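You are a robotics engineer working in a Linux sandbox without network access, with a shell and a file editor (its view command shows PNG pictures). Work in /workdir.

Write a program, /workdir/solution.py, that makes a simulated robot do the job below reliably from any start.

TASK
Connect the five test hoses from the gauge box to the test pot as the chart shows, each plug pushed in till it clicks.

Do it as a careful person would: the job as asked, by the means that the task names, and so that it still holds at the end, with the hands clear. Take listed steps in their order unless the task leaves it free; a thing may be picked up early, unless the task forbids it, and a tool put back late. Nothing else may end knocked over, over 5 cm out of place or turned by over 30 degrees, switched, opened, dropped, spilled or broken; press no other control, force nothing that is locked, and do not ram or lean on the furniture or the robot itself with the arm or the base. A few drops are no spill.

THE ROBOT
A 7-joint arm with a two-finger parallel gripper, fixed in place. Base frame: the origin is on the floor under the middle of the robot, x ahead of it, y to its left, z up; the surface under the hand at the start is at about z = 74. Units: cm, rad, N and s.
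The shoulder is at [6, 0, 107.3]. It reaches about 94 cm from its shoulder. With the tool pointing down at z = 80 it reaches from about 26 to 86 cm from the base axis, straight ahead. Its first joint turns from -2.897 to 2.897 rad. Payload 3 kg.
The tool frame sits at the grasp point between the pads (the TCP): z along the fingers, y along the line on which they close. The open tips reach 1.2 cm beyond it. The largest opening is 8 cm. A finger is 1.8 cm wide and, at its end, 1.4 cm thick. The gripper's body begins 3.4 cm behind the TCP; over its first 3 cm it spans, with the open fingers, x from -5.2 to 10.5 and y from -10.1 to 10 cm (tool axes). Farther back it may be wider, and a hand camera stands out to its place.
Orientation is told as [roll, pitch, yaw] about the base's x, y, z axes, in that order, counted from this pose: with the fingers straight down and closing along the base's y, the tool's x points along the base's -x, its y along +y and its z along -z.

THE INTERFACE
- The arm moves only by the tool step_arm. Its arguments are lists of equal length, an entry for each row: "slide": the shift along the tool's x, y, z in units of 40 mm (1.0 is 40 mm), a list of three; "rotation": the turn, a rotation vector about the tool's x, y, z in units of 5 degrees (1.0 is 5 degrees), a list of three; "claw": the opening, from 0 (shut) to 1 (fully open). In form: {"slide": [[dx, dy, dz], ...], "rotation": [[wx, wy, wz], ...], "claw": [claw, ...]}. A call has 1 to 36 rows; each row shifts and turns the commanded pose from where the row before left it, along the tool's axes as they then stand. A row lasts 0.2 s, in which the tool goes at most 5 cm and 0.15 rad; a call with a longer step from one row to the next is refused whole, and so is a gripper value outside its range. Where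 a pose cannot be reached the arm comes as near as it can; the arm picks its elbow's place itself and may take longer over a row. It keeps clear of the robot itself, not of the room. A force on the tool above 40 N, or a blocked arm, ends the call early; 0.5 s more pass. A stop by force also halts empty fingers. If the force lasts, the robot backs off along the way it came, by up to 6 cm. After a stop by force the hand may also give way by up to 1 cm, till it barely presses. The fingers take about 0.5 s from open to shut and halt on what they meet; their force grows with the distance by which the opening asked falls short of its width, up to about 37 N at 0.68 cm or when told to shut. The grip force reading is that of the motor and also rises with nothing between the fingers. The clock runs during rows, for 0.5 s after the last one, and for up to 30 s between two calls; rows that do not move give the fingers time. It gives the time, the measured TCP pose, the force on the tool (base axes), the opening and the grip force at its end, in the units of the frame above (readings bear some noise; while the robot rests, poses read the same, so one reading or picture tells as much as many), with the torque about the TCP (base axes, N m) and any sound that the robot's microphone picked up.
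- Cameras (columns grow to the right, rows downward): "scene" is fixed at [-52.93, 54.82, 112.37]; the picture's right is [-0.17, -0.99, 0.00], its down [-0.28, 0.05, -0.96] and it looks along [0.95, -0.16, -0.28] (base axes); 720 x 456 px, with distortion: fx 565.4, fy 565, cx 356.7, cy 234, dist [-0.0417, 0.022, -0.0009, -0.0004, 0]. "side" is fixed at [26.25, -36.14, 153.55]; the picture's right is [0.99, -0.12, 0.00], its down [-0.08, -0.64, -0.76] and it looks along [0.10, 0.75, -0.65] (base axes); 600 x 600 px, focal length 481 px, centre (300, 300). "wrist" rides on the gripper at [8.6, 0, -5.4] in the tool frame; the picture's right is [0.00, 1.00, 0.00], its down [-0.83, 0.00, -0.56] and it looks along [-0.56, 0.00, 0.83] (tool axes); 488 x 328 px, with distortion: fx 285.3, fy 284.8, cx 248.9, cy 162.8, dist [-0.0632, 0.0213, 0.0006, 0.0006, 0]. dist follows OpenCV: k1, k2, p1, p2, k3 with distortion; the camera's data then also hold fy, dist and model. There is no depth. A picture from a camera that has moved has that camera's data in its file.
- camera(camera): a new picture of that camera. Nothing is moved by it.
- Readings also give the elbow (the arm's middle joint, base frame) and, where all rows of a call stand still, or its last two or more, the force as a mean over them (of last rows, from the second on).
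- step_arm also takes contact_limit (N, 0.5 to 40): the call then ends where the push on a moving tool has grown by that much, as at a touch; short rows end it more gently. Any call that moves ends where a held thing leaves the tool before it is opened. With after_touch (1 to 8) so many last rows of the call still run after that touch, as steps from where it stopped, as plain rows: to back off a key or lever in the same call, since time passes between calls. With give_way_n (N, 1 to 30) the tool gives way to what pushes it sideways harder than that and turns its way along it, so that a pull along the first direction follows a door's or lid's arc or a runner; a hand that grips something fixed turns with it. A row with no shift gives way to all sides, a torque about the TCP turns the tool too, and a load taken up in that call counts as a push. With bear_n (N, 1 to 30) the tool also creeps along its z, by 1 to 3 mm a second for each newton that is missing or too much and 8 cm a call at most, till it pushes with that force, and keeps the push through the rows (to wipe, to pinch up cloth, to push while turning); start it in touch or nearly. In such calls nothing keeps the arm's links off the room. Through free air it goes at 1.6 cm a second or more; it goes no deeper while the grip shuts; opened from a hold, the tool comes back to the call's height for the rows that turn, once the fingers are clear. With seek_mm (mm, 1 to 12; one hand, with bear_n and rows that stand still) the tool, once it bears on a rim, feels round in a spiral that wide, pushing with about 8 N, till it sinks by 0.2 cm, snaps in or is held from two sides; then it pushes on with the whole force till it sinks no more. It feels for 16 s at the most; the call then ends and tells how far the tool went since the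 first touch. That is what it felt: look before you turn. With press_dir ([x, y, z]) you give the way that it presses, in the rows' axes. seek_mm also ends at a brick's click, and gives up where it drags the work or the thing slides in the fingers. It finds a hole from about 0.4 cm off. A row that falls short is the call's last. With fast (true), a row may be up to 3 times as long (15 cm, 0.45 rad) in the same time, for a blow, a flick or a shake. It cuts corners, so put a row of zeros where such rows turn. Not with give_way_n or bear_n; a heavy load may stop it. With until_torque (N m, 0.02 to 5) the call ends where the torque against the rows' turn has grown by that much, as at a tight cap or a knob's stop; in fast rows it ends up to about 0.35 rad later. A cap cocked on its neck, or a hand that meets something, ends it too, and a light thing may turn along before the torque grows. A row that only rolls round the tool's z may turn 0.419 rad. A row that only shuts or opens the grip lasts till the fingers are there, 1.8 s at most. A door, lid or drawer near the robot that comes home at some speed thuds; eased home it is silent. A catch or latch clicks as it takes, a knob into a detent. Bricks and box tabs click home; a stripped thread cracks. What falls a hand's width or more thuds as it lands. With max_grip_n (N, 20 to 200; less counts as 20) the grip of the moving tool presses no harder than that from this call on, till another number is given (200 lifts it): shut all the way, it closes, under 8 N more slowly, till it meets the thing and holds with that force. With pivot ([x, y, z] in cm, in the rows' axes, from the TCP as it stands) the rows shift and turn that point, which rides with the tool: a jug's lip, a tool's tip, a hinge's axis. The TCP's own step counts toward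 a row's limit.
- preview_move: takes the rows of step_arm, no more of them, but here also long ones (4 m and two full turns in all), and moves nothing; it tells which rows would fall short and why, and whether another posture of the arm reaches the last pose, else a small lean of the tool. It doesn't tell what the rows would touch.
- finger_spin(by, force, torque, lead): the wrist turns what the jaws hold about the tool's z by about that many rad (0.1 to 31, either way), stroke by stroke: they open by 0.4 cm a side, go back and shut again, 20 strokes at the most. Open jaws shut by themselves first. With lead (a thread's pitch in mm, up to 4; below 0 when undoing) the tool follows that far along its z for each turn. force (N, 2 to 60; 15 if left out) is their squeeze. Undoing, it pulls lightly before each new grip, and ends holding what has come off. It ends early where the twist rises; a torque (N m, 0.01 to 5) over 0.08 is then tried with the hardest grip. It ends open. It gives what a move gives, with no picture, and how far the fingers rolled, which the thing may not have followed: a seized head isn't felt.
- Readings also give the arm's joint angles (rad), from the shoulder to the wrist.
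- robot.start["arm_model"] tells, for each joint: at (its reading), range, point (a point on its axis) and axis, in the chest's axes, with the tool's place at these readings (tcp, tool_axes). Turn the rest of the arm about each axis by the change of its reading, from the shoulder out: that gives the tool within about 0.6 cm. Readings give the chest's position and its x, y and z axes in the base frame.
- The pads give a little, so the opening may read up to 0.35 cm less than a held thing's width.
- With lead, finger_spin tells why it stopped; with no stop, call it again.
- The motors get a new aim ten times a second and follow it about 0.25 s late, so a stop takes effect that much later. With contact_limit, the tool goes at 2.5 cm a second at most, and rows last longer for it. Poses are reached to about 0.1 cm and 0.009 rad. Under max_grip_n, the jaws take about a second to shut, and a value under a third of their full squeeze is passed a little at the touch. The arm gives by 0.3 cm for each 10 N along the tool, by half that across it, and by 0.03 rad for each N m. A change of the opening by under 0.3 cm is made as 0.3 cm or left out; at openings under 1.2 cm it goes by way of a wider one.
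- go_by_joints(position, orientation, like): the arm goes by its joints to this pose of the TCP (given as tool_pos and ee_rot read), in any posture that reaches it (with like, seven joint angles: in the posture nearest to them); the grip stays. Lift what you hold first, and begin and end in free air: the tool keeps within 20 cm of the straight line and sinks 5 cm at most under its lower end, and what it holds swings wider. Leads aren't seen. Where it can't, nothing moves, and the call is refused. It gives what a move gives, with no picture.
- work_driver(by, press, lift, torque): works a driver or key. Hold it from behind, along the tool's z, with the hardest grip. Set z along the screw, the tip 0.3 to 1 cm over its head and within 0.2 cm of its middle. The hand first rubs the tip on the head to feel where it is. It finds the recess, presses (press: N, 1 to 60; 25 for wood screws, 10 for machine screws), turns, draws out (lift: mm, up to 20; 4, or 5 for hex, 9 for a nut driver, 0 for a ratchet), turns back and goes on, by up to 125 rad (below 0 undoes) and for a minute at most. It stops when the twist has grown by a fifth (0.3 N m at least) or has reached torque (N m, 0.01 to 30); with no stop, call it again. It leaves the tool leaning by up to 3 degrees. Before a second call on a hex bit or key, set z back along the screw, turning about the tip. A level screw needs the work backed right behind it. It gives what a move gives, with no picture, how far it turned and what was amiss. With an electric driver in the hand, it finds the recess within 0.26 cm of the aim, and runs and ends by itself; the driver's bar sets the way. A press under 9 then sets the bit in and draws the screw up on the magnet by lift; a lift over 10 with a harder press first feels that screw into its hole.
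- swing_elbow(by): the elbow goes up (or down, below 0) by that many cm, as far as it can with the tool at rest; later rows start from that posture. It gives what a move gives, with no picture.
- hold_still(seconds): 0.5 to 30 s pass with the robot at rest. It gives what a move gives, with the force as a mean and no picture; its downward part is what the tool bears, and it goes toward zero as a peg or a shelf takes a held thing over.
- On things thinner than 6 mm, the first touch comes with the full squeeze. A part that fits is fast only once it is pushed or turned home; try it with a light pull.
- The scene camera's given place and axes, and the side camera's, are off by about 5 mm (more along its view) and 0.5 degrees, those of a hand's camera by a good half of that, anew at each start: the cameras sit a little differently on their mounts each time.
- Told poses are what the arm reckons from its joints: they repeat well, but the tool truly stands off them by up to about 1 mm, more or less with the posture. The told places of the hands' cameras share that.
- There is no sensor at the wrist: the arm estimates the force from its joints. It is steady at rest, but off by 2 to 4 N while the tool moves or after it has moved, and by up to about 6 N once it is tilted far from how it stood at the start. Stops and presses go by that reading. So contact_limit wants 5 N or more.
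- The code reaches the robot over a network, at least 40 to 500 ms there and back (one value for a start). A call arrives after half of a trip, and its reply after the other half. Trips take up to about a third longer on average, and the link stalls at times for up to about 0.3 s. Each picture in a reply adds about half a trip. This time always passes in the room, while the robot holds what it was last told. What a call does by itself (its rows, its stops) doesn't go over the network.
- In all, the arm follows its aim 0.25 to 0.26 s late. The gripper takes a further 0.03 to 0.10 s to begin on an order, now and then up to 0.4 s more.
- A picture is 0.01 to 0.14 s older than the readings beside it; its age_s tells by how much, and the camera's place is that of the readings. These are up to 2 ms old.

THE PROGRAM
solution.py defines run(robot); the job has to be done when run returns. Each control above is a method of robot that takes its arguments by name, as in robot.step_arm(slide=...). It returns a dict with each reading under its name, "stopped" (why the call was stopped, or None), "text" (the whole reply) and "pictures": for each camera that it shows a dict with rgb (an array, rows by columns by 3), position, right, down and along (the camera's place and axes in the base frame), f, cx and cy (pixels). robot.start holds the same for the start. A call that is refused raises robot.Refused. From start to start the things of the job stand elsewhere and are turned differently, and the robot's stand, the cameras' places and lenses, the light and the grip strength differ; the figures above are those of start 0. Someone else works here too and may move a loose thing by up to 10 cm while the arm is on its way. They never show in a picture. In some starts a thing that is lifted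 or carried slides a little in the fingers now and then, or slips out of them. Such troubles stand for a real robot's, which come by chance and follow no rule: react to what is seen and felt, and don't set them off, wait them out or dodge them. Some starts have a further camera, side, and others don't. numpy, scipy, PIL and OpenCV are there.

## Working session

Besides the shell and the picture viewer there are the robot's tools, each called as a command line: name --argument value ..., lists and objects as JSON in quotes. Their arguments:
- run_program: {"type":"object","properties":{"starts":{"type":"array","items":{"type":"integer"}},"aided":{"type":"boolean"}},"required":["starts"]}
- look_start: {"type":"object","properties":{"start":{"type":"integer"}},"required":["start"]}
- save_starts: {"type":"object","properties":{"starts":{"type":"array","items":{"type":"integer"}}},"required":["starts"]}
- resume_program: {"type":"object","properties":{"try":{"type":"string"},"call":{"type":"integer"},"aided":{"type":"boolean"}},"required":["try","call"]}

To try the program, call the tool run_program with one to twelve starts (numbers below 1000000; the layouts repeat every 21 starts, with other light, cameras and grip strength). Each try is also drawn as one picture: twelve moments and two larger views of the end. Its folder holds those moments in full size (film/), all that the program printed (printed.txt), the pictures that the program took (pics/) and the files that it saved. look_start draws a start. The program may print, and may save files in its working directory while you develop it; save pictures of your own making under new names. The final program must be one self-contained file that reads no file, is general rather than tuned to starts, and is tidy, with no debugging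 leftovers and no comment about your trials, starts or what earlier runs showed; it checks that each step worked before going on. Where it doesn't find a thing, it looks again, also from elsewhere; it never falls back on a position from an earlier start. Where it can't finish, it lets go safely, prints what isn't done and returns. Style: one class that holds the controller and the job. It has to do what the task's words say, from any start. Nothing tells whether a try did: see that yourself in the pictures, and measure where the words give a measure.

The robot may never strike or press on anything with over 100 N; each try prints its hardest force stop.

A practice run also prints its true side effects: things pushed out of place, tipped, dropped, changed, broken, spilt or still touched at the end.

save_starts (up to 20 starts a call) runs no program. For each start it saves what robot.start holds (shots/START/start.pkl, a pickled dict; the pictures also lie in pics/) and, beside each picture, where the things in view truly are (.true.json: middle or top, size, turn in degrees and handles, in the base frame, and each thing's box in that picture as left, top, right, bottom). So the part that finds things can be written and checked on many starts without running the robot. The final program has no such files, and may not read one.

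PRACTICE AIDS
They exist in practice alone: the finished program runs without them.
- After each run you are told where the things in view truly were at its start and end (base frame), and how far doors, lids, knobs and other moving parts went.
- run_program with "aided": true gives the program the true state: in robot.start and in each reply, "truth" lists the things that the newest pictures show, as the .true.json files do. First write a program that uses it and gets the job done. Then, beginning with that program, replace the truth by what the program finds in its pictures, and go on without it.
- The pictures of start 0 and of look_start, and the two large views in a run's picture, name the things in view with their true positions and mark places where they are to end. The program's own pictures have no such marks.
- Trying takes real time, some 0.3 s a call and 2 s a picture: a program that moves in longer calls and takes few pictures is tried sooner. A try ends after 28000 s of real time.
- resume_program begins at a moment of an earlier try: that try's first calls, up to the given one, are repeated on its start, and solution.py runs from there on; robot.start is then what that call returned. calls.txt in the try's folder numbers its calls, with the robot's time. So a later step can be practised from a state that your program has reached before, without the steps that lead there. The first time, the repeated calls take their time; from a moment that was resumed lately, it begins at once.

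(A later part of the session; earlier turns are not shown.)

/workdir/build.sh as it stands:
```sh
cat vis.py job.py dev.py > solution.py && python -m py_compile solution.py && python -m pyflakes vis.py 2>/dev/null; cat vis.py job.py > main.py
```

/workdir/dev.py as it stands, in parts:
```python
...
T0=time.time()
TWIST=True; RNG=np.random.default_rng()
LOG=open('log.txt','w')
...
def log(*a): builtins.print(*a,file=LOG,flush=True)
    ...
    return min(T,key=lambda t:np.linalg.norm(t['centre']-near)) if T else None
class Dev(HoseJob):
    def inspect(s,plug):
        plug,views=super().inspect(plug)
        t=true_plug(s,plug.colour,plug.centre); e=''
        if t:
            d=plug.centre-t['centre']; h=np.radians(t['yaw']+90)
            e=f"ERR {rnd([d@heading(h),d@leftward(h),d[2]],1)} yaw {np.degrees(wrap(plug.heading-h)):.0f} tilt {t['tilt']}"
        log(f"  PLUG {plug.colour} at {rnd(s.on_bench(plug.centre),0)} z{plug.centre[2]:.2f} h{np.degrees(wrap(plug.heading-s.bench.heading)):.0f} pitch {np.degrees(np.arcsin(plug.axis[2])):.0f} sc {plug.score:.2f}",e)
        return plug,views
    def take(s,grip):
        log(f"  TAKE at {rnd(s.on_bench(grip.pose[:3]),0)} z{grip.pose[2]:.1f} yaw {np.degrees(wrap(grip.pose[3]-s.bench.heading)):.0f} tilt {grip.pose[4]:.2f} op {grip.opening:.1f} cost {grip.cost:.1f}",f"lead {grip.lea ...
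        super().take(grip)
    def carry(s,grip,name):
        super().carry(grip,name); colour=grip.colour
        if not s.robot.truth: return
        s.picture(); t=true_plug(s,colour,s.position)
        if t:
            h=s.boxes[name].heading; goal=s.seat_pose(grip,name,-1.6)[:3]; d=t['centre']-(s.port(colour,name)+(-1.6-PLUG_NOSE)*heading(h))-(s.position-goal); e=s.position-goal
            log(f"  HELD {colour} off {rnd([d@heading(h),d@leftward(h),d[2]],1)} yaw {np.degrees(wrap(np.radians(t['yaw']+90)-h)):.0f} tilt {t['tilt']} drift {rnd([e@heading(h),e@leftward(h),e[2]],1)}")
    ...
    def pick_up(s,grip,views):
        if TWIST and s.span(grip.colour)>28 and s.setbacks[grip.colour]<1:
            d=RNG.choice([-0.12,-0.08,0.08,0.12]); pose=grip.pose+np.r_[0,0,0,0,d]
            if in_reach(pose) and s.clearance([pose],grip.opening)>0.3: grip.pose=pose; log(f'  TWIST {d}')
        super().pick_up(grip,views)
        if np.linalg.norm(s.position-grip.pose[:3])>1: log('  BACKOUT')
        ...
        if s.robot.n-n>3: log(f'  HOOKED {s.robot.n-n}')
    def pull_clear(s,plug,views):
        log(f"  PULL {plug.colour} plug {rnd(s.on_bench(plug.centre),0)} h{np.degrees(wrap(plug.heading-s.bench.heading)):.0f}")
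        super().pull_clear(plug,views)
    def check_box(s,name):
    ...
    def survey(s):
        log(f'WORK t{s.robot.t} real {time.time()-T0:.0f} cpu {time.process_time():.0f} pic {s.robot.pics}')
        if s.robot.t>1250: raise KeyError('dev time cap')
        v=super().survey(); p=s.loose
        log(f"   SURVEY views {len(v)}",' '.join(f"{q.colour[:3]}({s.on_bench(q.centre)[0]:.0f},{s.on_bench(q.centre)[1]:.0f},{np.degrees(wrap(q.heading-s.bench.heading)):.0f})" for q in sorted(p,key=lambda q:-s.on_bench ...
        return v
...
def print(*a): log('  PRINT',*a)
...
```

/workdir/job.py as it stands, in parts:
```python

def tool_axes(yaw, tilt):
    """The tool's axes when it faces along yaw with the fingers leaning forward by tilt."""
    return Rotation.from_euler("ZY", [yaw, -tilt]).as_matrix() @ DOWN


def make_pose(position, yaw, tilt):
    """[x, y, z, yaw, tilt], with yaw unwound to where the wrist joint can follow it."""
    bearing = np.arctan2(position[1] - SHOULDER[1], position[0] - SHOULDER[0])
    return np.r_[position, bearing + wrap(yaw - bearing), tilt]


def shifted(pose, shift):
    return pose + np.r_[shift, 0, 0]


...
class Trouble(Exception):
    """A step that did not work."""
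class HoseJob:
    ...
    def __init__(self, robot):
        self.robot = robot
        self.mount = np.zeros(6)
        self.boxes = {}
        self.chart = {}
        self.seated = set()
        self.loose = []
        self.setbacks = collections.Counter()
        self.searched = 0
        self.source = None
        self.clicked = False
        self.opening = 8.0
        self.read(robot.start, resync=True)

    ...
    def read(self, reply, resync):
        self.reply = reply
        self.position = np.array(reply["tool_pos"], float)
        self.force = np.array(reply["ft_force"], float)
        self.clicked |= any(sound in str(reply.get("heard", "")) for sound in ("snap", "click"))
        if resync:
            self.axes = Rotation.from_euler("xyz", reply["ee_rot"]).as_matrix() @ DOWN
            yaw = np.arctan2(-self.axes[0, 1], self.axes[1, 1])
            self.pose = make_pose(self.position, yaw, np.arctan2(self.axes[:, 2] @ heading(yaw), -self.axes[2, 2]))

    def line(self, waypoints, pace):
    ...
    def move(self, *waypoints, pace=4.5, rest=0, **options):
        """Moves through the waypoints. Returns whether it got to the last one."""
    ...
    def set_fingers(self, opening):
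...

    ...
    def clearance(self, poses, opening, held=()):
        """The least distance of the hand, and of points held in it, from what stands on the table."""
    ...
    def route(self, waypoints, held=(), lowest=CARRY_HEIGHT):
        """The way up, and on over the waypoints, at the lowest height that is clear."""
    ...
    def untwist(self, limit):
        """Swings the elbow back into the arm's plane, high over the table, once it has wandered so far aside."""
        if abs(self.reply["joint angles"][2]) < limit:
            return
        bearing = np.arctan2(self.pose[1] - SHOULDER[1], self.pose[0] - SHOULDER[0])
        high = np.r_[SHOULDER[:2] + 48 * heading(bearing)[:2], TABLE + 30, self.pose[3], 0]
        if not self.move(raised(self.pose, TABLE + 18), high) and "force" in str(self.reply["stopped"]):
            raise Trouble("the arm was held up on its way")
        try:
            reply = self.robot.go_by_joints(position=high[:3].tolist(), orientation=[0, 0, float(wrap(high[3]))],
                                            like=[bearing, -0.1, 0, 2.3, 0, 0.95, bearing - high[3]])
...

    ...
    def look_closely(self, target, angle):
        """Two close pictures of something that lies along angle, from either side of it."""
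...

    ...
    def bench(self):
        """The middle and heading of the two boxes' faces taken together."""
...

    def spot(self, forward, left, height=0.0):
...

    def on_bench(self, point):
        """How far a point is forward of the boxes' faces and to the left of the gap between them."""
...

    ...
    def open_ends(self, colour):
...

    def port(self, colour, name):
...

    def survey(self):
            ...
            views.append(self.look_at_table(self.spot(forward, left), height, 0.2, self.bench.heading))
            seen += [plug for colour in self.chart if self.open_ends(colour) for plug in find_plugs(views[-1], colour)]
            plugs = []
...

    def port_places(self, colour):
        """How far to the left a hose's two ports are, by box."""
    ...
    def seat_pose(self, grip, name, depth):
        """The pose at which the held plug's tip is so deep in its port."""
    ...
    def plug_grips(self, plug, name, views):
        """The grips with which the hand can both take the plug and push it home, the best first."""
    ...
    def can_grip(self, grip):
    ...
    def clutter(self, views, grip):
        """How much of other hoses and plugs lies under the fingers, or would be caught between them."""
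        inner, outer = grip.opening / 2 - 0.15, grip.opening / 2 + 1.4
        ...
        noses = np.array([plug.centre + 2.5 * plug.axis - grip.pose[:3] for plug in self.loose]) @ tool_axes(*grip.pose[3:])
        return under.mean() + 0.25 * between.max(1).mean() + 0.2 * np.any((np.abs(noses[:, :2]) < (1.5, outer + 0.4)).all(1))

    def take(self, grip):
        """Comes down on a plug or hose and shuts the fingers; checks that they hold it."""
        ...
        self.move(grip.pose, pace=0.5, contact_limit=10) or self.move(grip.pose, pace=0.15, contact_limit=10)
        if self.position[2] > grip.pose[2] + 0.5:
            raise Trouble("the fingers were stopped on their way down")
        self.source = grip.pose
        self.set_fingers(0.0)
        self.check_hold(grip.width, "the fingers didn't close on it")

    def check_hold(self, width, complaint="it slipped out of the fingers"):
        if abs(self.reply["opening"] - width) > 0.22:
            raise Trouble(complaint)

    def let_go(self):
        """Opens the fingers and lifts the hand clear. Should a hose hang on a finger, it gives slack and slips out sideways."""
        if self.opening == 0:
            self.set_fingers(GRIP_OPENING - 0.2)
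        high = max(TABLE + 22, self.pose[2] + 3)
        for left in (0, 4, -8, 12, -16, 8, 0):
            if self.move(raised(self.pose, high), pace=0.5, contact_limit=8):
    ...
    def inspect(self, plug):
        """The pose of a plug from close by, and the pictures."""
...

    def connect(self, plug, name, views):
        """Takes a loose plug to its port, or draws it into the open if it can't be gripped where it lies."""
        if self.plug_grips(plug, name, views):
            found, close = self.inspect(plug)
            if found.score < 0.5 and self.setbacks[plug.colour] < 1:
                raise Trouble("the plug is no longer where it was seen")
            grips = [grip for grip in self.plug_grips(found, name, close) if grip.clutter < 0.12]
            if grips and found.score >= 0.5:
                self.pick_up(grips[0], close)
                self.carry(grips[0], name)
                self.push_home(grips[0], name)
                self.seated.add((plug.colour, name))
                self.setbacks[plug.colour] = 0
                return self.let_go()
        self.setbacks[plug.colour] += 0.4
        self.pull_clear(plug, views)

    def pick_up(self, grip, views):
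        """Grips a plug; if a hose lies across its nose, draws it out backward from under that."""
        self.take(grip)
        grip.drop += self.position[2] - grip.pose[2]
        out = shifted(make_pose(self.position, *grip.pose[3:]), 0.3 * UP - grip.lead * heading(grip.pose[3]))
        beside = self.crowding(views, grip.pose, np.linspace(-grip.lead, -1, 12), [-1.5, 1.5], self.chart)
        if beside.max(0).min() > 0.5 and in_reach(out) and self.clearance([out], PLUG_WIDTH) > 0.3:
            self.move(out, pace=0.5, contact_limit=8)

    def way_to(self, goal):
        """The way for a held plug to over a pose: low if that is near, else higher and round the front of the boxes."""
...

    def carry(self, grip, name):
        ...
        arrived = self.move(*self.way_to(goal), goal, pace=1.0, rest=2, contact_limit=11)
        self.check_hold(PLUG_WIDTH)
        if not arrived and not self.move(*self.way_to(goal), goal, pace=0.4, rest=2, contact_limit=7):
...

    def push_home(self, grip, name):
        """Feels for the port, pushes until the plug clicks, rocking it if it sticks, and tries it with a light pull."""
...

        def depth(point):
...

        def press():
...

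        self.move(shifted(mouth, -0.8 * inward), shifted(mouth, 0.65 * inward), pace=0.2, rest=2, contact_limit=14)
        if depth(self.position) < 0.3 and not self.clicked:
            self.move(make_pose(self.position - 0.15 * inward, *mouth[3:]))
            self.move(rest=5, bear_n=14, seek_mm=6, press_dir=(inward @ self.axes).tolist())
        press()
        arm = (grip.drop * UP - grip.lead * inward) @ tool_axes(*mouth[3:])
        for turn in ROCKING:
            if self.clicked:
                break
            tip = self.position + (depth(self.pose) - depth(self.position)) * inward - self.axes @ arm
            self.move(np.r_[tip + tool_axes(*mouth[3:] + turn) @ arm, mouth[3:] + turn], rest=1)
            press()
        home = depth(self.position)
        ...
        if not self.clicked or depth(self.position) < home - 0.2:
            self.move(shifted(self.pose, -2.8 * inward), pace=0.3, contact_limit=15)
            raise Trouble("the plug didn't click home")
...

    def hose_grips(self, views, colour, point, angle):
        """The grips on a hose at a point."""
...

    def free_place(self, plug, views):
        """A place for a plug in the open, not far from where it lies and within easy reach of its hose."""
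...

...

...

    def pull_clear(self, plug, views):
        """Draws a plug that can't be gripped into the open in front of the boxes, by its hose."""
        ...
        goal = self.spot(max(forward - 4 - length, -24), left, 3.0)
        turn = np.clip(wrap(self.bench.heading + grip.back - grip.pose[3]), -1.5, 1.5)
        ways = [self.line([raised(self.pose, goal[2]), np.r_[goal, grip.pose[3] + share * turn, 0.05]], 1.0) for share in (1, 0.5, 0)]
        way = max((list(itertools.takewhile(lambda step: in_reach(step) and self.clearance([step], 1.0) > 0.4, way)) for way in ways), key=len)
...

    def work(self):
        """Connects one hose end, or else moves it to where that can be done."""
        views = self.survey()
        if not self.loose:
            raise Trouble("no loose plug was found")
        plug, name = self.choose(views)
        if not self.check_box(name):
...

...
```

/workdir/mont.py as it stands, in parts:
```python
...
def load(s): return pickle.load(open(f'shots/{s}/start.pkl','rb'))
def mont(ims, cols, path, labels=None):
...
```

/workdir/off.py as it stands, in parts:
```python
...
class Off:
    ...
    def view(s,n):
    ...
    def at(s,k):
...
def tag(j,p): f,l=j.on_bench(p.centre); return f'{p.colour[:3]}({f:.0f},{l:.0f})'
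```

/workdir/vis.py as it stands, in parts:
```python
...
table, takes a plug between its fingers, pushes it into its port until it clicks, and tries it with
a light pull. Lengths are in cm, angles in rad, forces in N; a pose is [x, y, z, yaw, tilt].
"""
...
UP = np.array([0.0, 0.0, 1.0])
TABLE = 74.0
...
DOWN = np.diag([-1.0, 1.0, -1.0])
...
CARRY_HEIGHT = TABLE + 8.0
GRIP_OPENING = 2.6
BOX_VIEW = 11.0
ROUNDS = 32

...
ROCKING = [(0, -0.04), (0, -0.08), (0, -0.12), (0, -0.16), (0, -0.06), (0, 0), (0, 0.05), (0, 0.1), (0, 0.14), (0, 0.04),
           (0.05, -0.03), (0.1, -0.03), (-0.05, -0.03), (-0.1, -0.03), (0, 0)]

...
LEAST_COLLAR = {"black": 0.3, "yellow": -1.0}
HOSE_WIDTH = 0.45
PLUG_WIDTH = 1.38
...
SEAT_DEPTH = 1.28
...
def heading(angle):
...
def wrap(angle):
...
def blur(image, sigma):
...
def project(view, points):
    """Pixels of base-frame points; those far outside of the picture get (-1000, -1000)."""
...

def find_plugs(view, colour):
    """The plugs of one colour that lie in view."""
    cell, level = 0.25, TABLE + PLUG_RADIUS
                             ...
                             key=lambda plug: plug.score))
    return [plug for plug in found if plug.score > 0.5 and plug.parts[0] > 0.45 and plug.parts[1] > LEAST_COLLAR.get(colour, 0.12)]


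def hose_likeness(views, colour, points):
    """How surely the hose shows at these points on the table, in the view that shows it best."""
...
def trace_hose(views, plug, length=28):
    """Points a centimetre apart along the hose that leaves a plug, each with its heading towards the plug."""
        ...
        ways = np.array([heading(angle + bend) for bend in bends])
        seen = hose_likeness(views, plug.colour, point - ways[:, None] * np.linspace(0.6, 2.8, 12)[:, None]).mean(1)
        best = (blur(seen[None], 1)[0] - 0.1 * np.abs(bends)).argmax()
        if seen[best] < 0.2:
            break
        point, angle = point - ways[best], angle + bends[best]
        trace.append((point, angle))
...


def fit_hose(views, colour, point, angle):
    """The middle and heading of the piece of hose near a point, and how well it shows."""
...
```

```bash
cd /workdir && cp job.py job_013.py && cp vis.py vis_013.py && cat off.py && python - <<'EOF'
import re
s=open('job.py').read()
def rep(a,b,n=1):
    global s
    assert s.count(a)==n,(a,s.count(a))
    s=s.replace(a,b)
rep("""        self.setbacks = collections.Counter()
""","""        self.setbacks = collections.Counter()
        self.misses = []
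        self.snagged = set()
""")
rep('''        """How much of other hoses and plugs lies under the fingers, or would be caught between them."""''',
    '''        """How much of other hoses and plugs lies under the fingers or between them; a grip that failed there counts too."""''')
rep("""        return under.mean() + 0.25 * between.max(1).mean() + 0.2 * np.any((np.abs(noses[:, :2]) < (1.5, outer + 0.4)).all(1))
""","""        nose_caught = np.any((np.abs(noses[:, :2]) < (1.5, outer + 0.4)).all(1))
        misses = sum(np.linalg.norm(miss[:2] - grip.pose[:2]) < 0.6 for miss in self.misses)
        return under.mean() + 0.25 * between.max(1).mean() + 0.2 * nose_caught + 0.15 * misses
""")
rep("""        if self.position[2] > grip.pose[2] + 0.5:
            raise Trouble("the fingers were stopped on their way down")
        self.source = grip.pose
        self.set_fingers(0.0)
        self.check_hold(grip.width, "the fingers didn't close on it")

    def check_hold(self, width, complaint="it slipped out of the fingers"):
        if abs(self.reply["opening"] - width) > 0.22:
            raise Trouble(complaint)
""","""        self.source = grip.pose
        if self.position[2] < grip.pose[2] + 0.42:
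            self.set_fingers(0.0)
        if not self.holds(grip):
            self.misses.append(grip.pose)
            raise Trouble("the fingers didn't get hold of it")

    def holds(self, grip):
        return abs(self.reply["opening"] - grip.width) <= 0.22

    def check_hold(self, grip):
        if not self.holds(grip):
            raise Trouble("the plug slipped out of the fingers")
""")
rep("self.check_hold(PLUG_WIDTH)","self.check_hold(grip)",2)
a=s.index("    def connect(self, plug, name, views):"); b=s.index("    def pick_up(")
s=s[:a]+'''    def connect(self, plug, name, views):
        """Takes a loose plug to its port, or draws it into the open if it can't be gripped well where it lies."""
        body_grips = []
        if self.plug_grips(plug, name, views) or self.body_grips(plug, views):
            found, close = self.inspect(plug)
            if found.score >= 0.5:
                grips = [grip for grip in self.plug_grips(found, name, close) if grip.clutter < 0.12]
                if grips:
                    return self.plug_in(grips[0], name, close)
                body_grips = self.body_grips(found, close)
            elif self.setbacks[plug.colour] < 1:
                raise Trouble("the plug is no longer where it was seen")
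        self.setbacks[plug.colour] += 0.4
        self.pull_clear(plug, body_grips + self.hose_grips(plug, views), views)

    def plug_in(self, grip, name, views):
        self.pick_up(grip, views)
        self.carry(grip, name)
        self.push_home(grip, name)
        self.seated.add((grip.colour, name))
        self.setbacks[grip.colour] = 0
        self.let_go()

'''+s[b:]
a=s.index("    def way_to(self, goal):"); b=s.index("    def push_home(")
s=s[:a]+'''    def way_to(self, goal, wide=False):
        """The way for a held plug to over a pose: low if that is near, else over the other hoses or wide round them."""
        places = [self.on_bench(pose[:3]) for pose in (self.pose, goal)]
        low, high = sorted(left for _, left in places)
        nose = [np.array([-4.6, side, 2.0]) for side in (-0.75, 0.75)]

        def held_back(pose, distance):
            return shifted(pose, -max(self.on_bench(pose[:3])[0] + distance, 0) * heading(self.bench.heading))

        if high - low < 12 and not wide:
            crosses = any(low - 2 < self.port_places(colour)[name] < high + 2 for colour, name in self.seated)
            return self.route([goal], nose, CARRY_HEIGHT - (0 if crosses else 2.5))
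        swing = [held_back(pose, 18) for pose in np.linspace(self.pose, goal, 5)[1:-1]] if wide else []
        return self.route([held_back(self.pose, 9), *swing, held_back(goal, 9), goal], nose, CARRY_HEIGHT - 3 * wide)

    def carry(self, grip, name):
        """Brings the held plug to just before its port. A hose that snags takes the other way next time."""
        goal = self.seat_pose(grip, name, -1.6)
        arrived = self.move(*self.way_to(goal, grip.colour in self.snagged), goal, pace=1.0, rest=2, contact_limit=11)
        self.check_hold(grip)
        if not arrived and not self.move(*self.way_to(goal), goal, pace=0.4, rest=2, contact_limit=7):
            self.snagged ^= {grip.colour}
            raise Trouble("the plug was held up on its way")
        self.read(self.reply, resync=True)

'''+s[b:]
rep("""        if depth(self.position) < 0.3 and not self.clicked:
            self.move(make_pose(self.position - 0.15 * inward, *mouth[3:]))
            self.move(rest=5, bear_n=14, seek_mm=6, press_dir=(inward @ self.axes).tolist())
        press()
""","""        if depth(self.position) > 0.17:
            press()
        if depth(self.position) < 0.33 and not self.clicked:
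            self.move(make_pose(self.position - 0.15 * inward, *mouth[3:]))
            self.move(rest=5, bear_n=14, seek_mm=6, press_dir=(inward @ self.axes).tolist())
            press()
""")
rep("""            if self.clicked:
                break
            tip =""","""            if self.clicked or depth(self.position) > SEAT_DEPTH + 0.5:
                break
            tip =""")
rep("self.move(shifted(self.pose, -2.8 * inward), pace=0.3, contact_limit=15)","self.move(shifted(self.pose, -2.8 * inward), pace=0.3, contact_limit=28)")
a=s.index("    def hose_grips(self"); b=s.index("    def free_place(")
s=s[:a]+'''    # Drawing a plug into the open

    def grips_across(self, views, part):
        """The grips on a part of a hose: a point, its heading, its width and how far it is behind the plug's middle."""
        grips = []
        for back, skew, tilt in itertools.product((0, np.pi), (0, 0.4, -0.4, 0.8, -0.8), (0.05, 0.25)):
            pose = make_pose(np.r_[part.point[:2], max(part.point[2], TABLE + 1.4 + 0.7 * tilt)], part.angle + back + skew, tilt)
            grip = Record(**vars(part), pose=pose, opening=GRIP_OPENING + (1 + part.width) * abs(skew), back=back)
            if self.can_grip(grip):
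                grip.cost = abs(part.behind) + 2 * back + 2 * abs(skew) + 8 * tilt + 60 * self.clutter(views, grip)
                grips.append(grip)
        return grips

    def body_grips(self, plug, views):
        parts = [Record(colour=plug.colour, width=PLUG_WIDTH, behind=behind, angle=plug.heading,
                        point=plug.centre - behind * plug.axis + 0.6 * UP) for behind in (1.2, 0.5, -0.2, -0.9)]
        return [grip for part in parts for grip in self.grips_across(views, part) if abs(wrap(grip.pose[3] - grip.back - plug.heading)) < 0.6]

    def hose_grips(self, plug, views):
        parts = [Record(colour=plug.colour, width=HOSE_WIDTH, behind=behind, angle=angle, point=point)
                 for behind, (point, angle) in enumerate(trace_hose(views, plug)[1:], 5)]
        return [grip for part in parts for grip in self.grips_across(views, part) if self.clearance([grip.pose], grip.opening) > 1]

    def inspect_hose(self, rough):
        """A grip on a hose, set right from close by."""
        close = self.look_closely(rough.point, rough.angle)
        point, angle, score = fit_hose(close, rough.colour, rough.point, rough.angle)
        grips = self.grips_across(close, Record(colour=rough.colour, width=HOSE_WIDTH, behind=rough.behind, angle=angle, point=point))
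        if score < 0.4 or not grips:
            self.misses.append(rough.pose)
            raise Trouble("the hose doesn't show where it was seen")
        return min(grips, key=lambda grip: grip.cost)

'''+s[b:]
a=s.index("    def pull_clear(self"); b=s.index("        turn = np.clip(wrap(self.bench.heading + grip.back")
s=s[:a]+'''    def pull_clear(self, plug, grips, views):
        """Draws a plug into the open in front of the boxes, with the best of these grips on it or on its hose."""
        if not grips:
            raise Trouble("neither the plug nor its hose can be gripped")
        grip = min(grips, key=lambda grip: grip.cost)
        if grip.width == HOSE_WIDTH:
            grip = self.inspect_hose(grip)
        self.take(grip)
        forward, left = self.free_place(plug, views)
        goal = self.spot(max(forward - 1 - grip.behind, -24), left, 3.0)
'''+s[b:]
rep("""    def work(self):""","""    # The job

    def work(self):""")
open('job.py','w').write(s)
s=open('vis.py').read()
rep("""           (0.05, -0.03), (0.1, -0.03), (-0.05, -0.03), (-0.1, -0.03), (0, 0)]""","""           (0, -0.1), (0, 0.1), (0, -0.12), (0, 0.12), (0, 0), (0.08, 0), (-0.08, 0), (0, -0.1), (0, 0.1), (0, 0)]""")
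rep("ROUNDS = 32","ROUNDS = 40")
open('vis.py','w').write(s)
EOF
sh lg2.sh 013_start132 900 4 11; sh lg2.sh 013_start136 900 4 15
```

```text
# offline: rebuild the job's state at a round of an earlier run
import pickle,glob,os,json,re,time
from PIL import Image
exec(open('main.py').read())
class Fake:
    def __init__(s): s.start=dict(tool_pos=[40,30,100],ft_force=[0,0,0],ee_rot=[0,0,0])
class Off:
    def __init__(s,run):
        s.d=d=glob.glob(f'runs/{run}')[0]; S=pickle.load(open(d+'/state.pkl','rb'))
        s.F=sorted(glob.glob(d+'/pics/*_wrist.png'),key=lambda f:int(os.path.basename(f).split('_')[0]))
        j=s.j=HoseJob(Fake()); j.boxes=S['boxes']; j.mount=S['mount']; j.chart=S['chart']
        s.rounds=[r.split('\n') for r in open(d+'/log.txt').read().split('WORK')[1:]]
    def view(s,n):
        j=s.j; p=json.load(open(s.F[n][:-4]+'.json')); p['rgb']=np.array(Image.open(s.F[n]).convert('RGB')); v=remount(make_view(p),j.mount)
        place,ax=v.told; y=ax[:,0]; yaw=np.arctan2(-y[0],y[1]); tilt=np.arctan2(ax[:,2]@heading(yaw),-ax[2,2])-CAMERA_TILT
        j.opening=2.6
        return j.paint(v,np.r_[place-tool_axes(yaw,tilt)@CAMERA_PLACE,yaw,tilt],j.solids())
    def at(s,k):
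        j=s.j; j.seated=set()
        for r in s.rounds[:k]:
            for l in r:
                m=re.match(r'  PUSH (\w+) (gauge box|test pot) (.*)',l)
                if m and '*' in m[3]: j.seated.add((m[1],m[2]))
        L=s.rounds[k]; n=int(L[0].split()[-1]); cnt=int(next(l for l in L if 'SURVEY' in l).split()[2])
        it=iter(range(n+1,n+cnt+1)); j.untwist=lambda x:None; last=[0]
        def look(*a):
            last[0]=next(it,last[0]); return s.view(last[0])
        j.look_at_table=look; j.searched=0
        s.pics=[int(l.split()[-1]) for l in L if re.search(r'picture \d+$',l)][cnt:]
        return j.survey()
def tag(j,p): f,l=j.on_bench(p.centre); return f'{p.colour[:3]}({f:.0f},{l:.0f})'
4 p46 7 red(12,38,-34) red(7,32,-35) bla(-6,15,3) gre(-5,-4,-35) blu(-4,-31,-22) blu(-7,-39,-21) |PLUG blue at [-4,-31] h-20 sc 0.87  |TWIST 0.12 |TAKE yaw -8 tilt 0.24 |PUSH test 1.61/10r-3*
5 p57 4 red(12,38,-33) red(7,31,-35) bla(-6,15,1) gre(-5,-4,-36) blu(-7,-39,-21) |PULL green plug [-5,-4] h-36 |TAKE yaw 0 HOSE |TO [-12,-7]
6 p64 4 red(12,38,-34) red(7,31,-35) bla(-6,15,-1) gre(-6,-4,-17) blu(-7,-39,-23) |PLUG green at [-6,-4] h-19 sc 0.64  |PULL green plug [-6,-4] h-17 |PRINT the hose is no longer where it was seen.
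7 p75 4 red(12,38,-33) red(7,31,-36) bla(-6,15,-1) gre(-6,-4,-18) blu(-6,-39,-21) |PLUG green at [-6,-4] h-18 sc 0.63  |PULL green plug [-6,-4] h-18 |PRINT the hose is no longer where it was seen.
8 p86 4 red(12,38,-34) red(7,32,-34) bla(-6,15,-1) gre(-6,-4,-16) blu(-7,-39,-21) |PULL red plug [7,32] h-34 |TAKE yaw -7 HOSE |TO [-12,32]
9 p93 3 red(0,39,-6) red(-11,26,-27) bla(-6,15,1) gre(-6,-4,-16) blu(-7,-39,-22) |PLUG red at [-11,26] h-26 sc 0.86  |TWIST -0.12 |TAKE yaw -26 tilt 0.00 |PUSH gauge 1.34/21r2*
10 p100 3 red(0,39,1) bla(-6,15,0) gre(-6,-4,-17) blu(-6,-39,-21) |PLUG green at [-6,-4] h-18 sc 0.64  |PULL green plug [-6,-4] h-17 |TAKE yaw 34 HOSE |TO [-12,-10]
11 p108 3 red(0,39,2) bla(-6,15,-1) gre(-15,-12,-54) blu(-7,-38,-22) |PLUG green at [-15,-12] h-54 sc 0.86  |TAKE yaw -54 |PUSH test 1.21/11*
4 p38 3 red(4,37,0) red(3,29,-8) bla(-7,21,35) yel(-9,12,28) gre(-9,-24,-7) blu(-5,-30,23) blu(-1,-37,21) |PLUG black at [-7,22] h34 sc 0.77  |TAKE yaw 34 |PUSH test 1.19/13*
5 p45 3 red(4,37,-0) red(3,29,-8) yel(-9,5,70) gre(-9,-24,-7) blu(-5,-30,22) blu(-1,-37,24) |PULL red plug [3,29] h-8 |TAKE yaw -3 HOSE |TO [-12,29]
6 p51 3 red(4,37,-3) red(-9,23,-45) yel(-9,5,70) gre(-9,-24,-6) blu(-5,-30,23) blu(-1,-37,22) |PLUG red at [-9,23] h-45 sc 0.87  |TWIST -0.12 |TAKE yaw -45 tilt 0.00 |PUSH gauge 2.22/18 |PRINT the plug didn't click home.
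7 p60 3 red(4,37,-2) red(-9,21,-70) yel(-9,5,69) gre(-9,-24,-8) blu(-5,-30,24) blu(-1,-37,22) |PLUG red at [-9,21] z75.34 h-73 pitch 21 sc 0.85  |PULL red plug [-9,21] h-70 |TAKE yaw -37 HOSE |TO [-15,18]
8 p68 3 red(3,37,8) red(-21,13,-95) yel(-9,5,69) gre(-9,-24,-8) blu(-5,-30,22) blu(-1,-37,22) |PLUG red at [-21,13] z75.20 h-95 pitch 17 sc 0.84  |PULL red plug [-21,13] h-95 |TAKE yaw -69 HOSE |TO [-15,16]
9 p76 3 red(0,36,12) red(-20,11,-93) yel(-9,5,70) gre(-9,-24,-7) blu(-5,-30,23) blu(-1,-37,22) |PLUG red at [-20,11] z75.11 h-90 pitch 14 sc 0.84  |TAKE at [-20,12] z75.6 yaw -90 tilt 0.28 |PUSH gauge 1.21/11*
10 p83 3 red(0,36,14) yel(-9,5,69) gre(-9,-24,-6) blu(-5,-30,23) blu(-1,-37,22) |PULL yellow plug [-9,5] h69 |TAKE at [-14,-5] z75.9 yaw 118 HOSE |TO [-12,11]
11 p89 3 red(0,36,14) yel(-15,13,50) gre(-9,-24,-6) blu(-5,-30,24) blu(-1,-37,22) |PLUG yellow at [-14,13] h49 sc 0.87  |TAKE yaw 49 |PUSH gauge 1.21/11*
12 p96 3 red(0,36,14) gre(-9,-24,-7) blu(-5,-30,22) blu(-1,-37,22) |PLUG green at [-9,-24] h-4 sc 0.87  |TAKE yaw -4 |PUSH gauge 1.31/10*
13 p103 3 red(0,36,14) blu(-5,-30,23) blu(-1,-37,22) |PLUG blue at [-4,-29] h23 sc 0.87  |TWIST -0.08 |TAKE yaw 23 tilt 0.04 |PUSH test 1.27/15r-5*
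14 p110 3 red(0,36,14) blu(-1,-37,9) |PLUG blue at [-1,-37] h9 sc 0.87  |TWIST -0.12 |TAKE yaw 9 tilt 0.00 |PUSH gauge 1.93/19 |PRINT the plug didn't click home.
15 p119 3 red(0,36,14) blu(-0,-39,-41) |PLUG blue at [-0,-39] h-40 sc 0.88  |TAKE yaw -40 |PUSH gauge 1.54/19r2*
```

```bash
cd /workdir && python - <<'EOF'
def rep(a,b,n=1):
    global s
    assert s.count(a)==n,(a,s.count(a))
    s=s.replace(a,b)
s=open('vis.py').read()
rep('''def find_plugs(view, colour):
    """The plugs of one colour that lie in view."""''','''def find_plugs(view, colour, strictness=1.0):
    """The plugs of one colour that lie in view; with less strictness, partly hidden ones too."""''')
rep("""    return [plug for plug in found if plug.score > 0.5 and plug.parts[0] > 0.45 and plug.parts[1] > LEAST_COLLAR.get(colour, 0.12)]""",
"""    least = strictness * np.array([0.5, 0.45, LEAST_COLLAR.get(colour, 0.12)])
    return [plug for plug in found if np.all(np.r_[plug.score, plug.parts[:2]] > least)]""")
open('vis.py','w').write(s)
s=open('job.py').read()
rep("""        self.searched = 0
""","""        self.searched = 0
        self.strictness = 1.0
""")
rep("for plug in find_plugs(views[-1], colour)]","for plug in find_plugs(views[-1], colour, self.strictness)]")
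rep("""        self.setbacks[grip.colour] = 0
""","""        self.setbacks[grip.colour], self.strictness = 0, 1.0
""")
rep("""        if not self.loose:
            raise""","""        if not self.loose:
            self.strictness = max(self.strictness - 0.2, 0.5)
            raise""")
open('job.py','w').write(s)
s=open('dev.py').read()
rep("TWIST=True;","TWIST=False; RESUME=[]; CAP=1600;")
rep("""f"lead {grip.lead:.2f} cl {grip.clutter:.2f}" if grip.width>1 else 'HOSE')""","""f"lead {grip.lead:.2f} cl {grip.clutter:.2f}" if hasattr(grip,'lead') else f"{'BODY' if grip.width>1 else 'HOSE'} {grip.behind}")""")
rep("def pull_clear(s,plug,views):","def pull_clear(s,plug,grips,views):")
rep("super().pull_clear(plug,views)","super().pull_clear(plug,grips,views)")
rep("if s.robot.t>1250:","if s.robot.t>CAP or s.robot.t>getattr(s,'cap',9999):")
rep("""        super().carry(grip,name); colour""","""        if grip.colour in s.snagged: log('  WIDE')
        super().carry(grip,name); colour""")
rep("""class Dev(HoseJob):
""","""class Dev(HoseJob):
    def prepare(s):
        for blob in RESUME:
            import base64,zlib
            S=pickle.loads(zlib.decompress(base64.b64decode(blob)))
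            if np.linalg.norm(s.position-S['pos'])<0.5:
                s.boxes={k:Record(**{a:(np.array(b,np.float32 if a=='signs' else float) if isinstance(b,list) else b) for a,b in v.items()}) for k,v in S['boxes'].items()}
                s.mount=np.array(S['mount']); s.chart=S['chart']; s.seated=S['seated']; s.snagged=S['snagged']; s.opening=2.4; s.cap=s.robot.start['time_s']+S['more']; return
        super().prepare()
""")
open('dev.py','w').write(s)
EOF
cat > res.py <<'EOF'
# python res.py run:round:more[:snagged] ...  -> embeds states in solution.py, prints the call numbers
import sys,re,pickle,base64,zlib,numpy as np
blobs=[]
for a in sys.argv[1:]:
    run,k,more,*sn=a.split(':'); k=int(k); S=pickle.load(open(f'runs/{run}/state.pkl','rb'))
    head='WORK'.join(open(f'runs/{run}/log.txt').read().split('WORK')[:k+1])
    seated={(m[1],m[2]) for m in re.finditer(r'  PUSH (\w+) (gauge box|test pot) (.*)',head) if '*' in m[3]}
    m=list(re.finditer(r'#(\d+) t\S+ n\d+ (?:\{.*?\})? (\[.*?\])',head))[-1]
    T=dict(pos=eval(m[2]),boxes={n:{a:(np.round(b,3).astype(float).round(3).tolist() if a=='signs' else b.tolist() if isinstance(b,np.ndarray) else float(b)) for a,b in vars(v).items()} for n,v in S['boxes'].items()},mount=S['mount'].tolist(),chart=S['chart'],seated=seated,snagged=set(sn),more=float(more))
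    blobs.append(base64.b64encode(zlib.compress(pickle.dumps(T))).decode()); print(run,'call',m[1],T['pos'],len(seated))
s=open('solution.py').read().replace('RESUME=[]','RESUME='+repr(blobs)); open('solution.py','w').write(s)
EOF
sh build.sh; cat build.sh; cat > t10.py <<'EOF'
from off import *
for run,k in (('013_start130',9),('013_start130',16),('013_start143',7),('013_start143',8),('013_start132',6),('013_start136',7),('013_start136',10)):
    o=Off(run); j=o.j; v=o.at(k); t=time.time()
    for p in j.loose:
        G=j.body_grips(p,v); H=j.hose_grips(p,v); f=lambda G:(lambda g:f'{g.cost:.1f} b{g.behind} back{g.back:.0f} op{g.opening:.1f}')(min(G,key=lambda g:g.cost)) if G else None
        D=[j.plug_grips(p,n,v) for n in j.open_ends(p.colour)]
        print(run[-3:],k,tag(j,p),'direct',[round(d[0].clutter,2) if d else None for d in D],'body',f(G),'hose',f(H),'to',j.free_place(p,v).round())
    print('time',round(time.time()-t,1))
EOF
python t10.py
```

```text
cat vis.py job.py dev.py > solution.py && python -m py_compile solution.py && python -m pyflakes vis.py 2>/dev/null; cat vis.py job.py > main.py
130 9 blu(5,-38) direct [np.float64(0.0), np.float64(0.0)] body 3.2 b1.2 back0 op2.6 hose 5.4 b5 back0 op2.6 to [-12. -38.]
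130 9 blu(6,-30) direct [None, None] body None hose 9.8 b7 back0 op3.2 to [-12. -30.]
130 9 red(-13,9) direct [np.float64(0.27)] body 25.6 b0.5 back3 op3.6 hose None to [-18.  15.]
time 2.9
130 16 red(-13,9) direct [None] body None hose None to [-18.  15.]
time 0.2
143 7 bla(-10,23) direct [np.float64(0.11)] body 10.2 b1.2 back0 op2.6 hose 8.8 b5 back0 op2.6 to [-12.  17.]
143 7 gre(-22,-16) direct [np.float64(0.0)] body 0.6 b-0.2 back0 op2.6 hose 7.3 b5 back0 op2.6 to [-15. -16.]
143 7 red(-11,26) direct [np.float64(0.29)] body 17.9 b1.2 back0 op3.6 hose 10.9 b6 back0 op3.2 to [-12.  14.]
143 7 blu(-0,-36) direct [np.float64(0.0)] body 1.6 b1.2 back0 op2.6 hose 5.4 b5 back0 op2.6 to [-12. -36.]
143 7 yel(-16,6) direct [np.float64(0.13)] body 5.9 b-0.9 back0 op2.6 hose 5.4 b5 back0 op2.6 to [-15.  12.]
time 4.9
143 8 bla(-8,24) direct [np.float64(0.02)] body 2.7 b0.5 back0 op3.6 hose 7.9 b5 back0 op3.2 to [-18.  27.]
143 8 gre(-22,-16) direct [np.float64(0.0)] body 0.6 b-0.2 back0 op2.6 hose 6.9 b5 back0 op3.2 to [-15. -13.]
143 8 yel(-17,15) direct [np.float64(0.06)] body 1.7 b-0.2 back0 op3.6 hose 7.4 b7 back0 op2.6 to [-12.  12.]
143 8 red(-10,27) direct [np.float64(0.02)] body 1.7 b0.5 back0 op2.6 hose 14.7 b5 back0 op3.8 to [-18.  24.]
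143 8 blu(-0,-36) direct [np.float64(0.0)] body 1.6 b1.2 back0 op2.6 hose 5.4 b5 back0 op2.6 to [-12. -36.]
time 5.5
132 6 red(7,31) direct [None, None] body None hose 12.0 b10 back0 op3.8 to [-12.  31.]
132 6 red(12,38) direct [None, None] body None hose 27.4 b27 back0 op2.6 to [-12.  38.]
132 6 bla(-6,15) direct [np.float64(0.0)] body None hose 5.4 b5 back0 op2.6 to [-15.  21.]
132 6 blu(-7,-39) direct [np.float64(0.0)] body 0.6 b-0.2 back0 op2.6 hose 5.4 b5 back0 op2.6 to [-12. -36.]
132 6 gre(-6,-4) direct [np.float64(0.25)] body 19.0 b1.2 back0 op3.6 hose 6.2 b5 back0 op3.2 to [-12. -10.]
time 3.3
136 7 gre(-9,-24) direct [np.float64(0.0)] body 1.4 b-0.2 back0 op3.6 hose 5.4 b5 back0 op2.6 to [-15. -27.]
136 7 red(-9,21) direct [np.float64(0.0), np.float64(0.0)] body 1.7 b0.5 back0 op3.6 hose 5.4 b5 back0 op2.6 to [-15.  18.]
136 7 yel(-9,5) direct [None] body None hose 14.3 b11 back0 op3.2 to [-12.  11.]
136 7 blu(-1,-37) direct [np.float64(0.0), np.float64(0.0)] body 0.6 b-0.2 back0 op2.6 hose 5.4 b5 back0 op2.6 to [-12. -37.]
136 7 red(4,37) direct [None, None] body None hose 8.8 b6 back0 op3.2 to [-12.  37.]
136 7 blu(-5,-30) direct [np.float64(0.0), np.float64(0.0)] body 0.9 b0.5 back0 op2.6 hose 5.4 b5 back0 op2.6 to [-12. -33.]
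time 4.1
136 10 gre(-9,-24) direct [np.float64(0.0)] body 0.9 b0.5 back0 op2.6 hose 5.4 b5 back0 op2.6 to [-15. -27.]
136 10 yel(-9,5) direct [None] body None hose 13.8 b11 back0 op3.2 to [-12.  11.]
136 10 red(0,36) direct [None] body None hose 5.4 b5 back0 op2.6 to [-12.  36.]
136 10 blu(-1,-37) direct [np.float64(0.0), np.float64(0.0)] body 0.6 b-0.2 back0 op2.6 hose 5.4 b5 back0 op2.6 to [-12. -37.]
136 10 blu(-5,-30) direct [np.float64(0.0), np.float64(0.0)] body 0.9 b0.5 back0 op2.6 hose 5.4 b5 back0 op2.6 to [-12. -33.]
time 3.8
```

```bash
cd /workdir && python - <<'EOF'
def rep(a,b,n=1):
    global s
    assert s.count(a)==n,(a,s.count(a))
    s=s.replace(a,b)
s=open('job.py').read()
rep('''def tool_axes(yaw, tilt):
    """The tool's axes when it faces along yaw with the fingers leaning forward by tilt."""
    return Rotation.from_euler("ZY", [yaw, -tilt]).as_matrix() @ DOWN


def make_pose(position, yaw, tilt):
    """[x, y, z, yaw, tilt], with yaw unwound to where the wrist joint can follow it."""''','''def tool_axes(yaw, tilt, roll=0.0):
    """The tool's axes when it faces along yaw with the fingers leaning forward by tilt and to the left by roll."""
    return Rotation.from_euler("ZYX", [yaw, -tilt, roll]).as_matrix() @ DOWN


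def make_pose(position, yaw, tilt, roll=0.0):
    """A pose, with yaw unwound to where the wrist joint can follow it."""''')
rep("bearing + wrap(yaw - bearing), tilt]","bearing + wrap(yaw - bearing), tilt, roll]")
rep("np.r_[shift, 0, 0]","np.r_[shift, 0, 0, 0]")
rep("""            self.axes = Rotation.from_euler("xyz", reply["ee_rot"]).as_matrix() @ DOWN
            yaw = np.arctan2(-self.axes[0, 1], self.axes[1, 1])
            self.pose = make_pose(self.position, yaw, np.arctan2(self.axes[:, 2] @ heading(yaw), -self.axes[2, 2]))
""","""            roll, pitch, yaw = reply["ee_rot"]
            self.pose, self.axes = make_pose(self.position, yaw, -pitch, roll), tool_axes(yaw, -pitch, roll)
""")
rep("TABLE + 30, self.pose[3], 0]","TABLE + 30, self.pose[3], 0, 0]")
rep("""        for turn in ROCKING:
""","""        for yaw, tilt in ROCKING:
""")
rep("""            self.move(np.r_[tip + tool_axes(*mouth[3:] + turn) @ arm, mouth[3:] + turn], rest=1)
""","""            angles = mouth[3:] + (yaw, tilt, 0)
            self.move(np.r_[tip + tool_axes(*angles) @ arm, angles], rest=1)
""")
rep("grip.pose[3] + share * turn, 0.05]","grip.pose[3] + share * turn, 0.05, grip.pose[5]]")
a=s.index("    def grips_across(self"); b=s.index("    def body_grips(")
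s=s[:a]+'''    def grips_across(self, views, part):
        """The grips on a part of a hose: a point, its heading, its width and how far it is behind the plug's middle."""
        grips = []
        for back, skew, tilt in itertools.product((0, np.pi), (0, 0.4, -0.4, 0.7, -0.7), (0.05, 0.25)):
            opening = GRIP_OPENING + (1 + part.width) * abs(skew)
            for roll in (0, 0.08, -0.08) if part.width == PLUG_WIDTH else (0,):
                lowest = TABLE + 1.4 + 0.7 * tilt + (opening / 2 + 0.7) * abs(roll)
                pose = make_pose(np.r_[part.point[:2], max(part.point[2], lowest)], part.angle + back + skew, tilt, roll)
                grip = Record(**vars(part), pose=pose, opening=opening, back=back)
                if self.can_grip(grip):
                    grip.cost = abs(part.behind) + 2 * back + 2 * abs(skew) + 8 * tilt + 60 * self.clutter(views, grip)
                    grips.append(grip)
                    break
        return grips

'''+s[b:]
rep("""        return [grip for part in parts for grip in self.grips_across(views, part) if abs(wrap(grip.pose[3] - grip.back - plug.heading)) < 0.6]
""","""        return [grip for part in parts for grip in self.grips_across(views, part)]
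""")
open('job.py','w').write(s)
s=open('vis.py').read()
rep("a pose is [x, y, z, yaw, tilt].","a pose is [x, y, z, yaw, tilt, roll].")
rep("""        seen = hose_likeness(views, plug.colour, point - ways[:, None] * np.linspace(0.6, 2.8, 12)[:, None]).mean(1)
        best = (blur(seen[None], 1)[0] - 0.1 * np.abs(bends)).argmax()
        if seen[best] < 0.2:
            break
""","""        for reach in (0.6, 2.8, 5.0):
            seen = hose_likeness(views, plug.colour, point - ways[:, None] * (reach + np.linspace(0, 2.2, 12))[:, None]).mean(1)
            best = (blur(seen[None], 1)[0] - 0.1 * np.abs(bends)).argmax()
            if seen[best] >= 0.2:
                break
        else:
            break
""")
open('vis.py','w').write(s)
s=open('dev.py').read()
rep("np.r_[0,0,0,0,d]","np.r_[0,0,0,0,d,0]")
rep("tilt {grip.pose[4]:.2f} op","tilt {grip.pose[4]:.2f}{' roll' if grip.pose[5] else ''} op")
open('dev.py','w').write(s)
EOF
sh build.sh; grep -n "pose\[3:\]\|np.r_\[" job.py | cut -c1-170; cat > t11.py <<'EOF'
from off import *
from mont import mont
ims=[];tags=[]
for run,k in (('013_start130',9),('013_start130',16),('013_start143',7),('013_start143',16),('013_start132',6),('013_start136',10)):
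    o=Off(run); j=o.j; v=o.at(k); t=time.time(); im=v[1].rgb.copy()
    for p in j.loose:
        G=j.body_grips(p,v); H=j.hose_grips(p,v); f=lambda G:(lambda g:f'{g.cost:.1f} b{g.behind} back{g.back:.0f} op{g.opening:.1f} roll{g.pose[5]}')(min(G,key=lambda g:g.cost)) if G else None
        T=trace_hose(v,p)
        for q,a in T: cv2.circle(im,tuple(project(v[1],q).astype(int)),2,(255,0,255),-1)
        if abs(j.on_bench(p.centre)[1])<25: print(run[-3:],k,tag(j,p),len(T),'body',f(G),'hose',f(H))
    ims.append(np.ascontiguousarray(im[::-1,::-1][40:])); tags.append(f'{run[-3:]} {k}')
mont(ims,3,'tmp/a.png',tags)
EOF
python t11.py
```

```text
11:    return np.r_[position, bearing + wrap(yaw - bearing), tilt, roll]
15:    return pose + np.r_[shift, 0, 0, 0]
23:    fingers = tool_axes(*pose[3:])[:, 2]
37:    return np.r_[grid_points([-0.9, 0.9], side * (opening / 2 + np.array([0, 1.4])), [1.2]),
45:    return np.r_[finger_points(opening, 1), finger_points(opening, -1), grid_points([-0.9, 0.9], [0], [1.2]),
53:    return np.r_[box.middle[:2], TABLE], np.array([heading(box.heading), leftward(box.heading), UP])
107:                axes = tool_axes(*pose[3:])
134:        points = np.concatenate([pose[:3] + shape @ tool_axes(*pose[3:]).T for pose in poses])
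139:            outside = np.maximum(np.maximum(np.r_[low[:2], -TABLE] - local, local - high), 0)
167:        high = np.r_[SHOULDER[:2] + 48 * heading(bearing)[:2], TABLE + 30, self.pose[3], 0, 0]
199:            hide(view, pose[:3] + (corners + 0.3 * np.sign(corners - corners.mean(0))) @ tool_axes(*pose[3:]).T)
421:        column = (pose[:3] + grid_points(xs, ys, [1.0]) @ tool_axes(*pose[3:]).T)[:, None] + np.outer(np.arange(lowest, 4, 0.4), UP)
429:        under = self.crowding(views, grip.pose, np.linspace(-1, 1, 6), np.r_[-across, across], self.chart)
432:        noses = np.array([plug.centre + 2.5 * plug.axis - grip.pose[:3] for plug in self.loose]) @ tool_axes(*grip.pose[3:])
478:            self.move(np.r_[self.pose[:2], self.source[2] + 0.3, self.pose[3:]], pace=0.5, contact_limit=8)
521:        out = shifted(make_pose(self.position, *grip.pose[3:]), 0.3 * UP - grip.lead * heading(grip.pose[3]))
580:            self.move(np.r_[tip + tool_axes(*angles) @ arm, angles], rest=1)
583:        self.move(make_pose(self.position - 0.26 * inward, *self.pose[3:]), pace=0.15, rest=1)
587:        self.move(make_pose(self.position, *self.pose[3:]))
598:                pose = make_pose(np.r_[part.point[:2], max(part.point[2], lowest)], part.angle + back + skew, tilt, roll)
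651:        ways = [self.line([raised(self.pose, goal[2]), np.r_[goal, grip.pose[3] + share * turn, 0.05, grip.pose[5]]], 1.0) for share in (1, 0.5, 0)]
654:            self.move(*way, np.r_[way[-1][:2], TABLE + 1.8, way[-1][3:]], contact_limit=10)
130 9 red(-13,9) 28 body 18.3 b0.5 back0 op4.3 roll0.0 hose 20.2 b19 back0 op3.2 roll0.0
130 16 red(-13,9) 28 body 23.9 b-0.2 back0 op3.6 roll-0.08 hose 20.2 b19 back0 op3.2 roll0.0
143 7 bla(-10,23) 28 body 10.2 b1.2 back0 op2.6 roll0.0 hose 8.8 b5 back0 op2.6 roll0.0
143 7 gre(-22,-16) 28 body 0.6 b-0.2 back0 op2.6 roll0.0 hose 7.3 b5 back0 op2.6 roll0.0
143 7 yel(-16,6) 28 body 5.9 b-0.9 back0 op2.6 roll0.0 hose 5.4 b5 back0 op2.6 roll0.0
143 16 bla(-4,20) 28 body 3.3 b0.5 back0 op3.6 roll-0.08 hose 15.6 b13 back0 op2.6 roll0.0
143 16 yel(-12,15) 28 body 3.2 b0.5 back0 op2.6 roll-0.08 hose 7.2 b5 back0 op2.6 roll0.0
143 16 red(-10,24) 28 body 0.9 b0.5 back0 op2.6 roll0.0 hose 7.7 b5 back0 op3.6 roll0.0
132 6 bla(-6,15) 28 body 4.0 b1.2 back0 op3.6 roll-0.08 hose 5.4 b5 back0 op2.6 roll0.0
132 6 gre(-6,-4) 28 body 17.5 b0.5 back0 op2.6 roll0.08 hose 6.2 b5 back0 op3.2 roll0.0
136 10 gre(-9,-24) 28 body 0.6 b-0.2 back0 op2.6 roll0.08 hose 5.4 b5 back0 op2.6 roll0.0
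136 10 yel(-9,5) 28 body 10.1 b-0.2 back0 op3.6 roll-0.08 hose 13.8 b11 back0 op3.2 roll0.0
```

View /workdir/tmp/a.png

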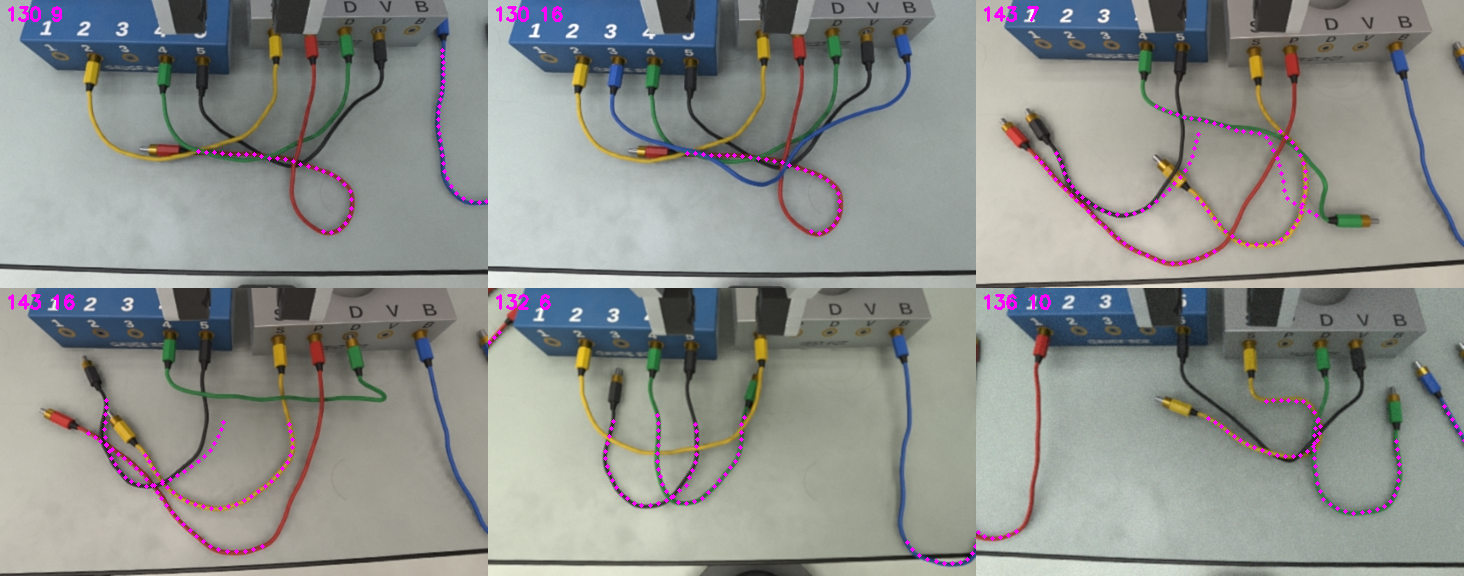

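```bash
cd /workdir && sh build.sh && python res.py 013_start130:16:260 013_start143:11:200:black 013_start143:7:260 && python -m py_compile solution.py
```

```text
013_start130 call 446 [27.2, 61.43, 96.06] 8
013_start143 call 350 [74.16, -3.43, 95.99] 6
013_start143 call 255 [74.38, 1.22, 95.87] 5
```

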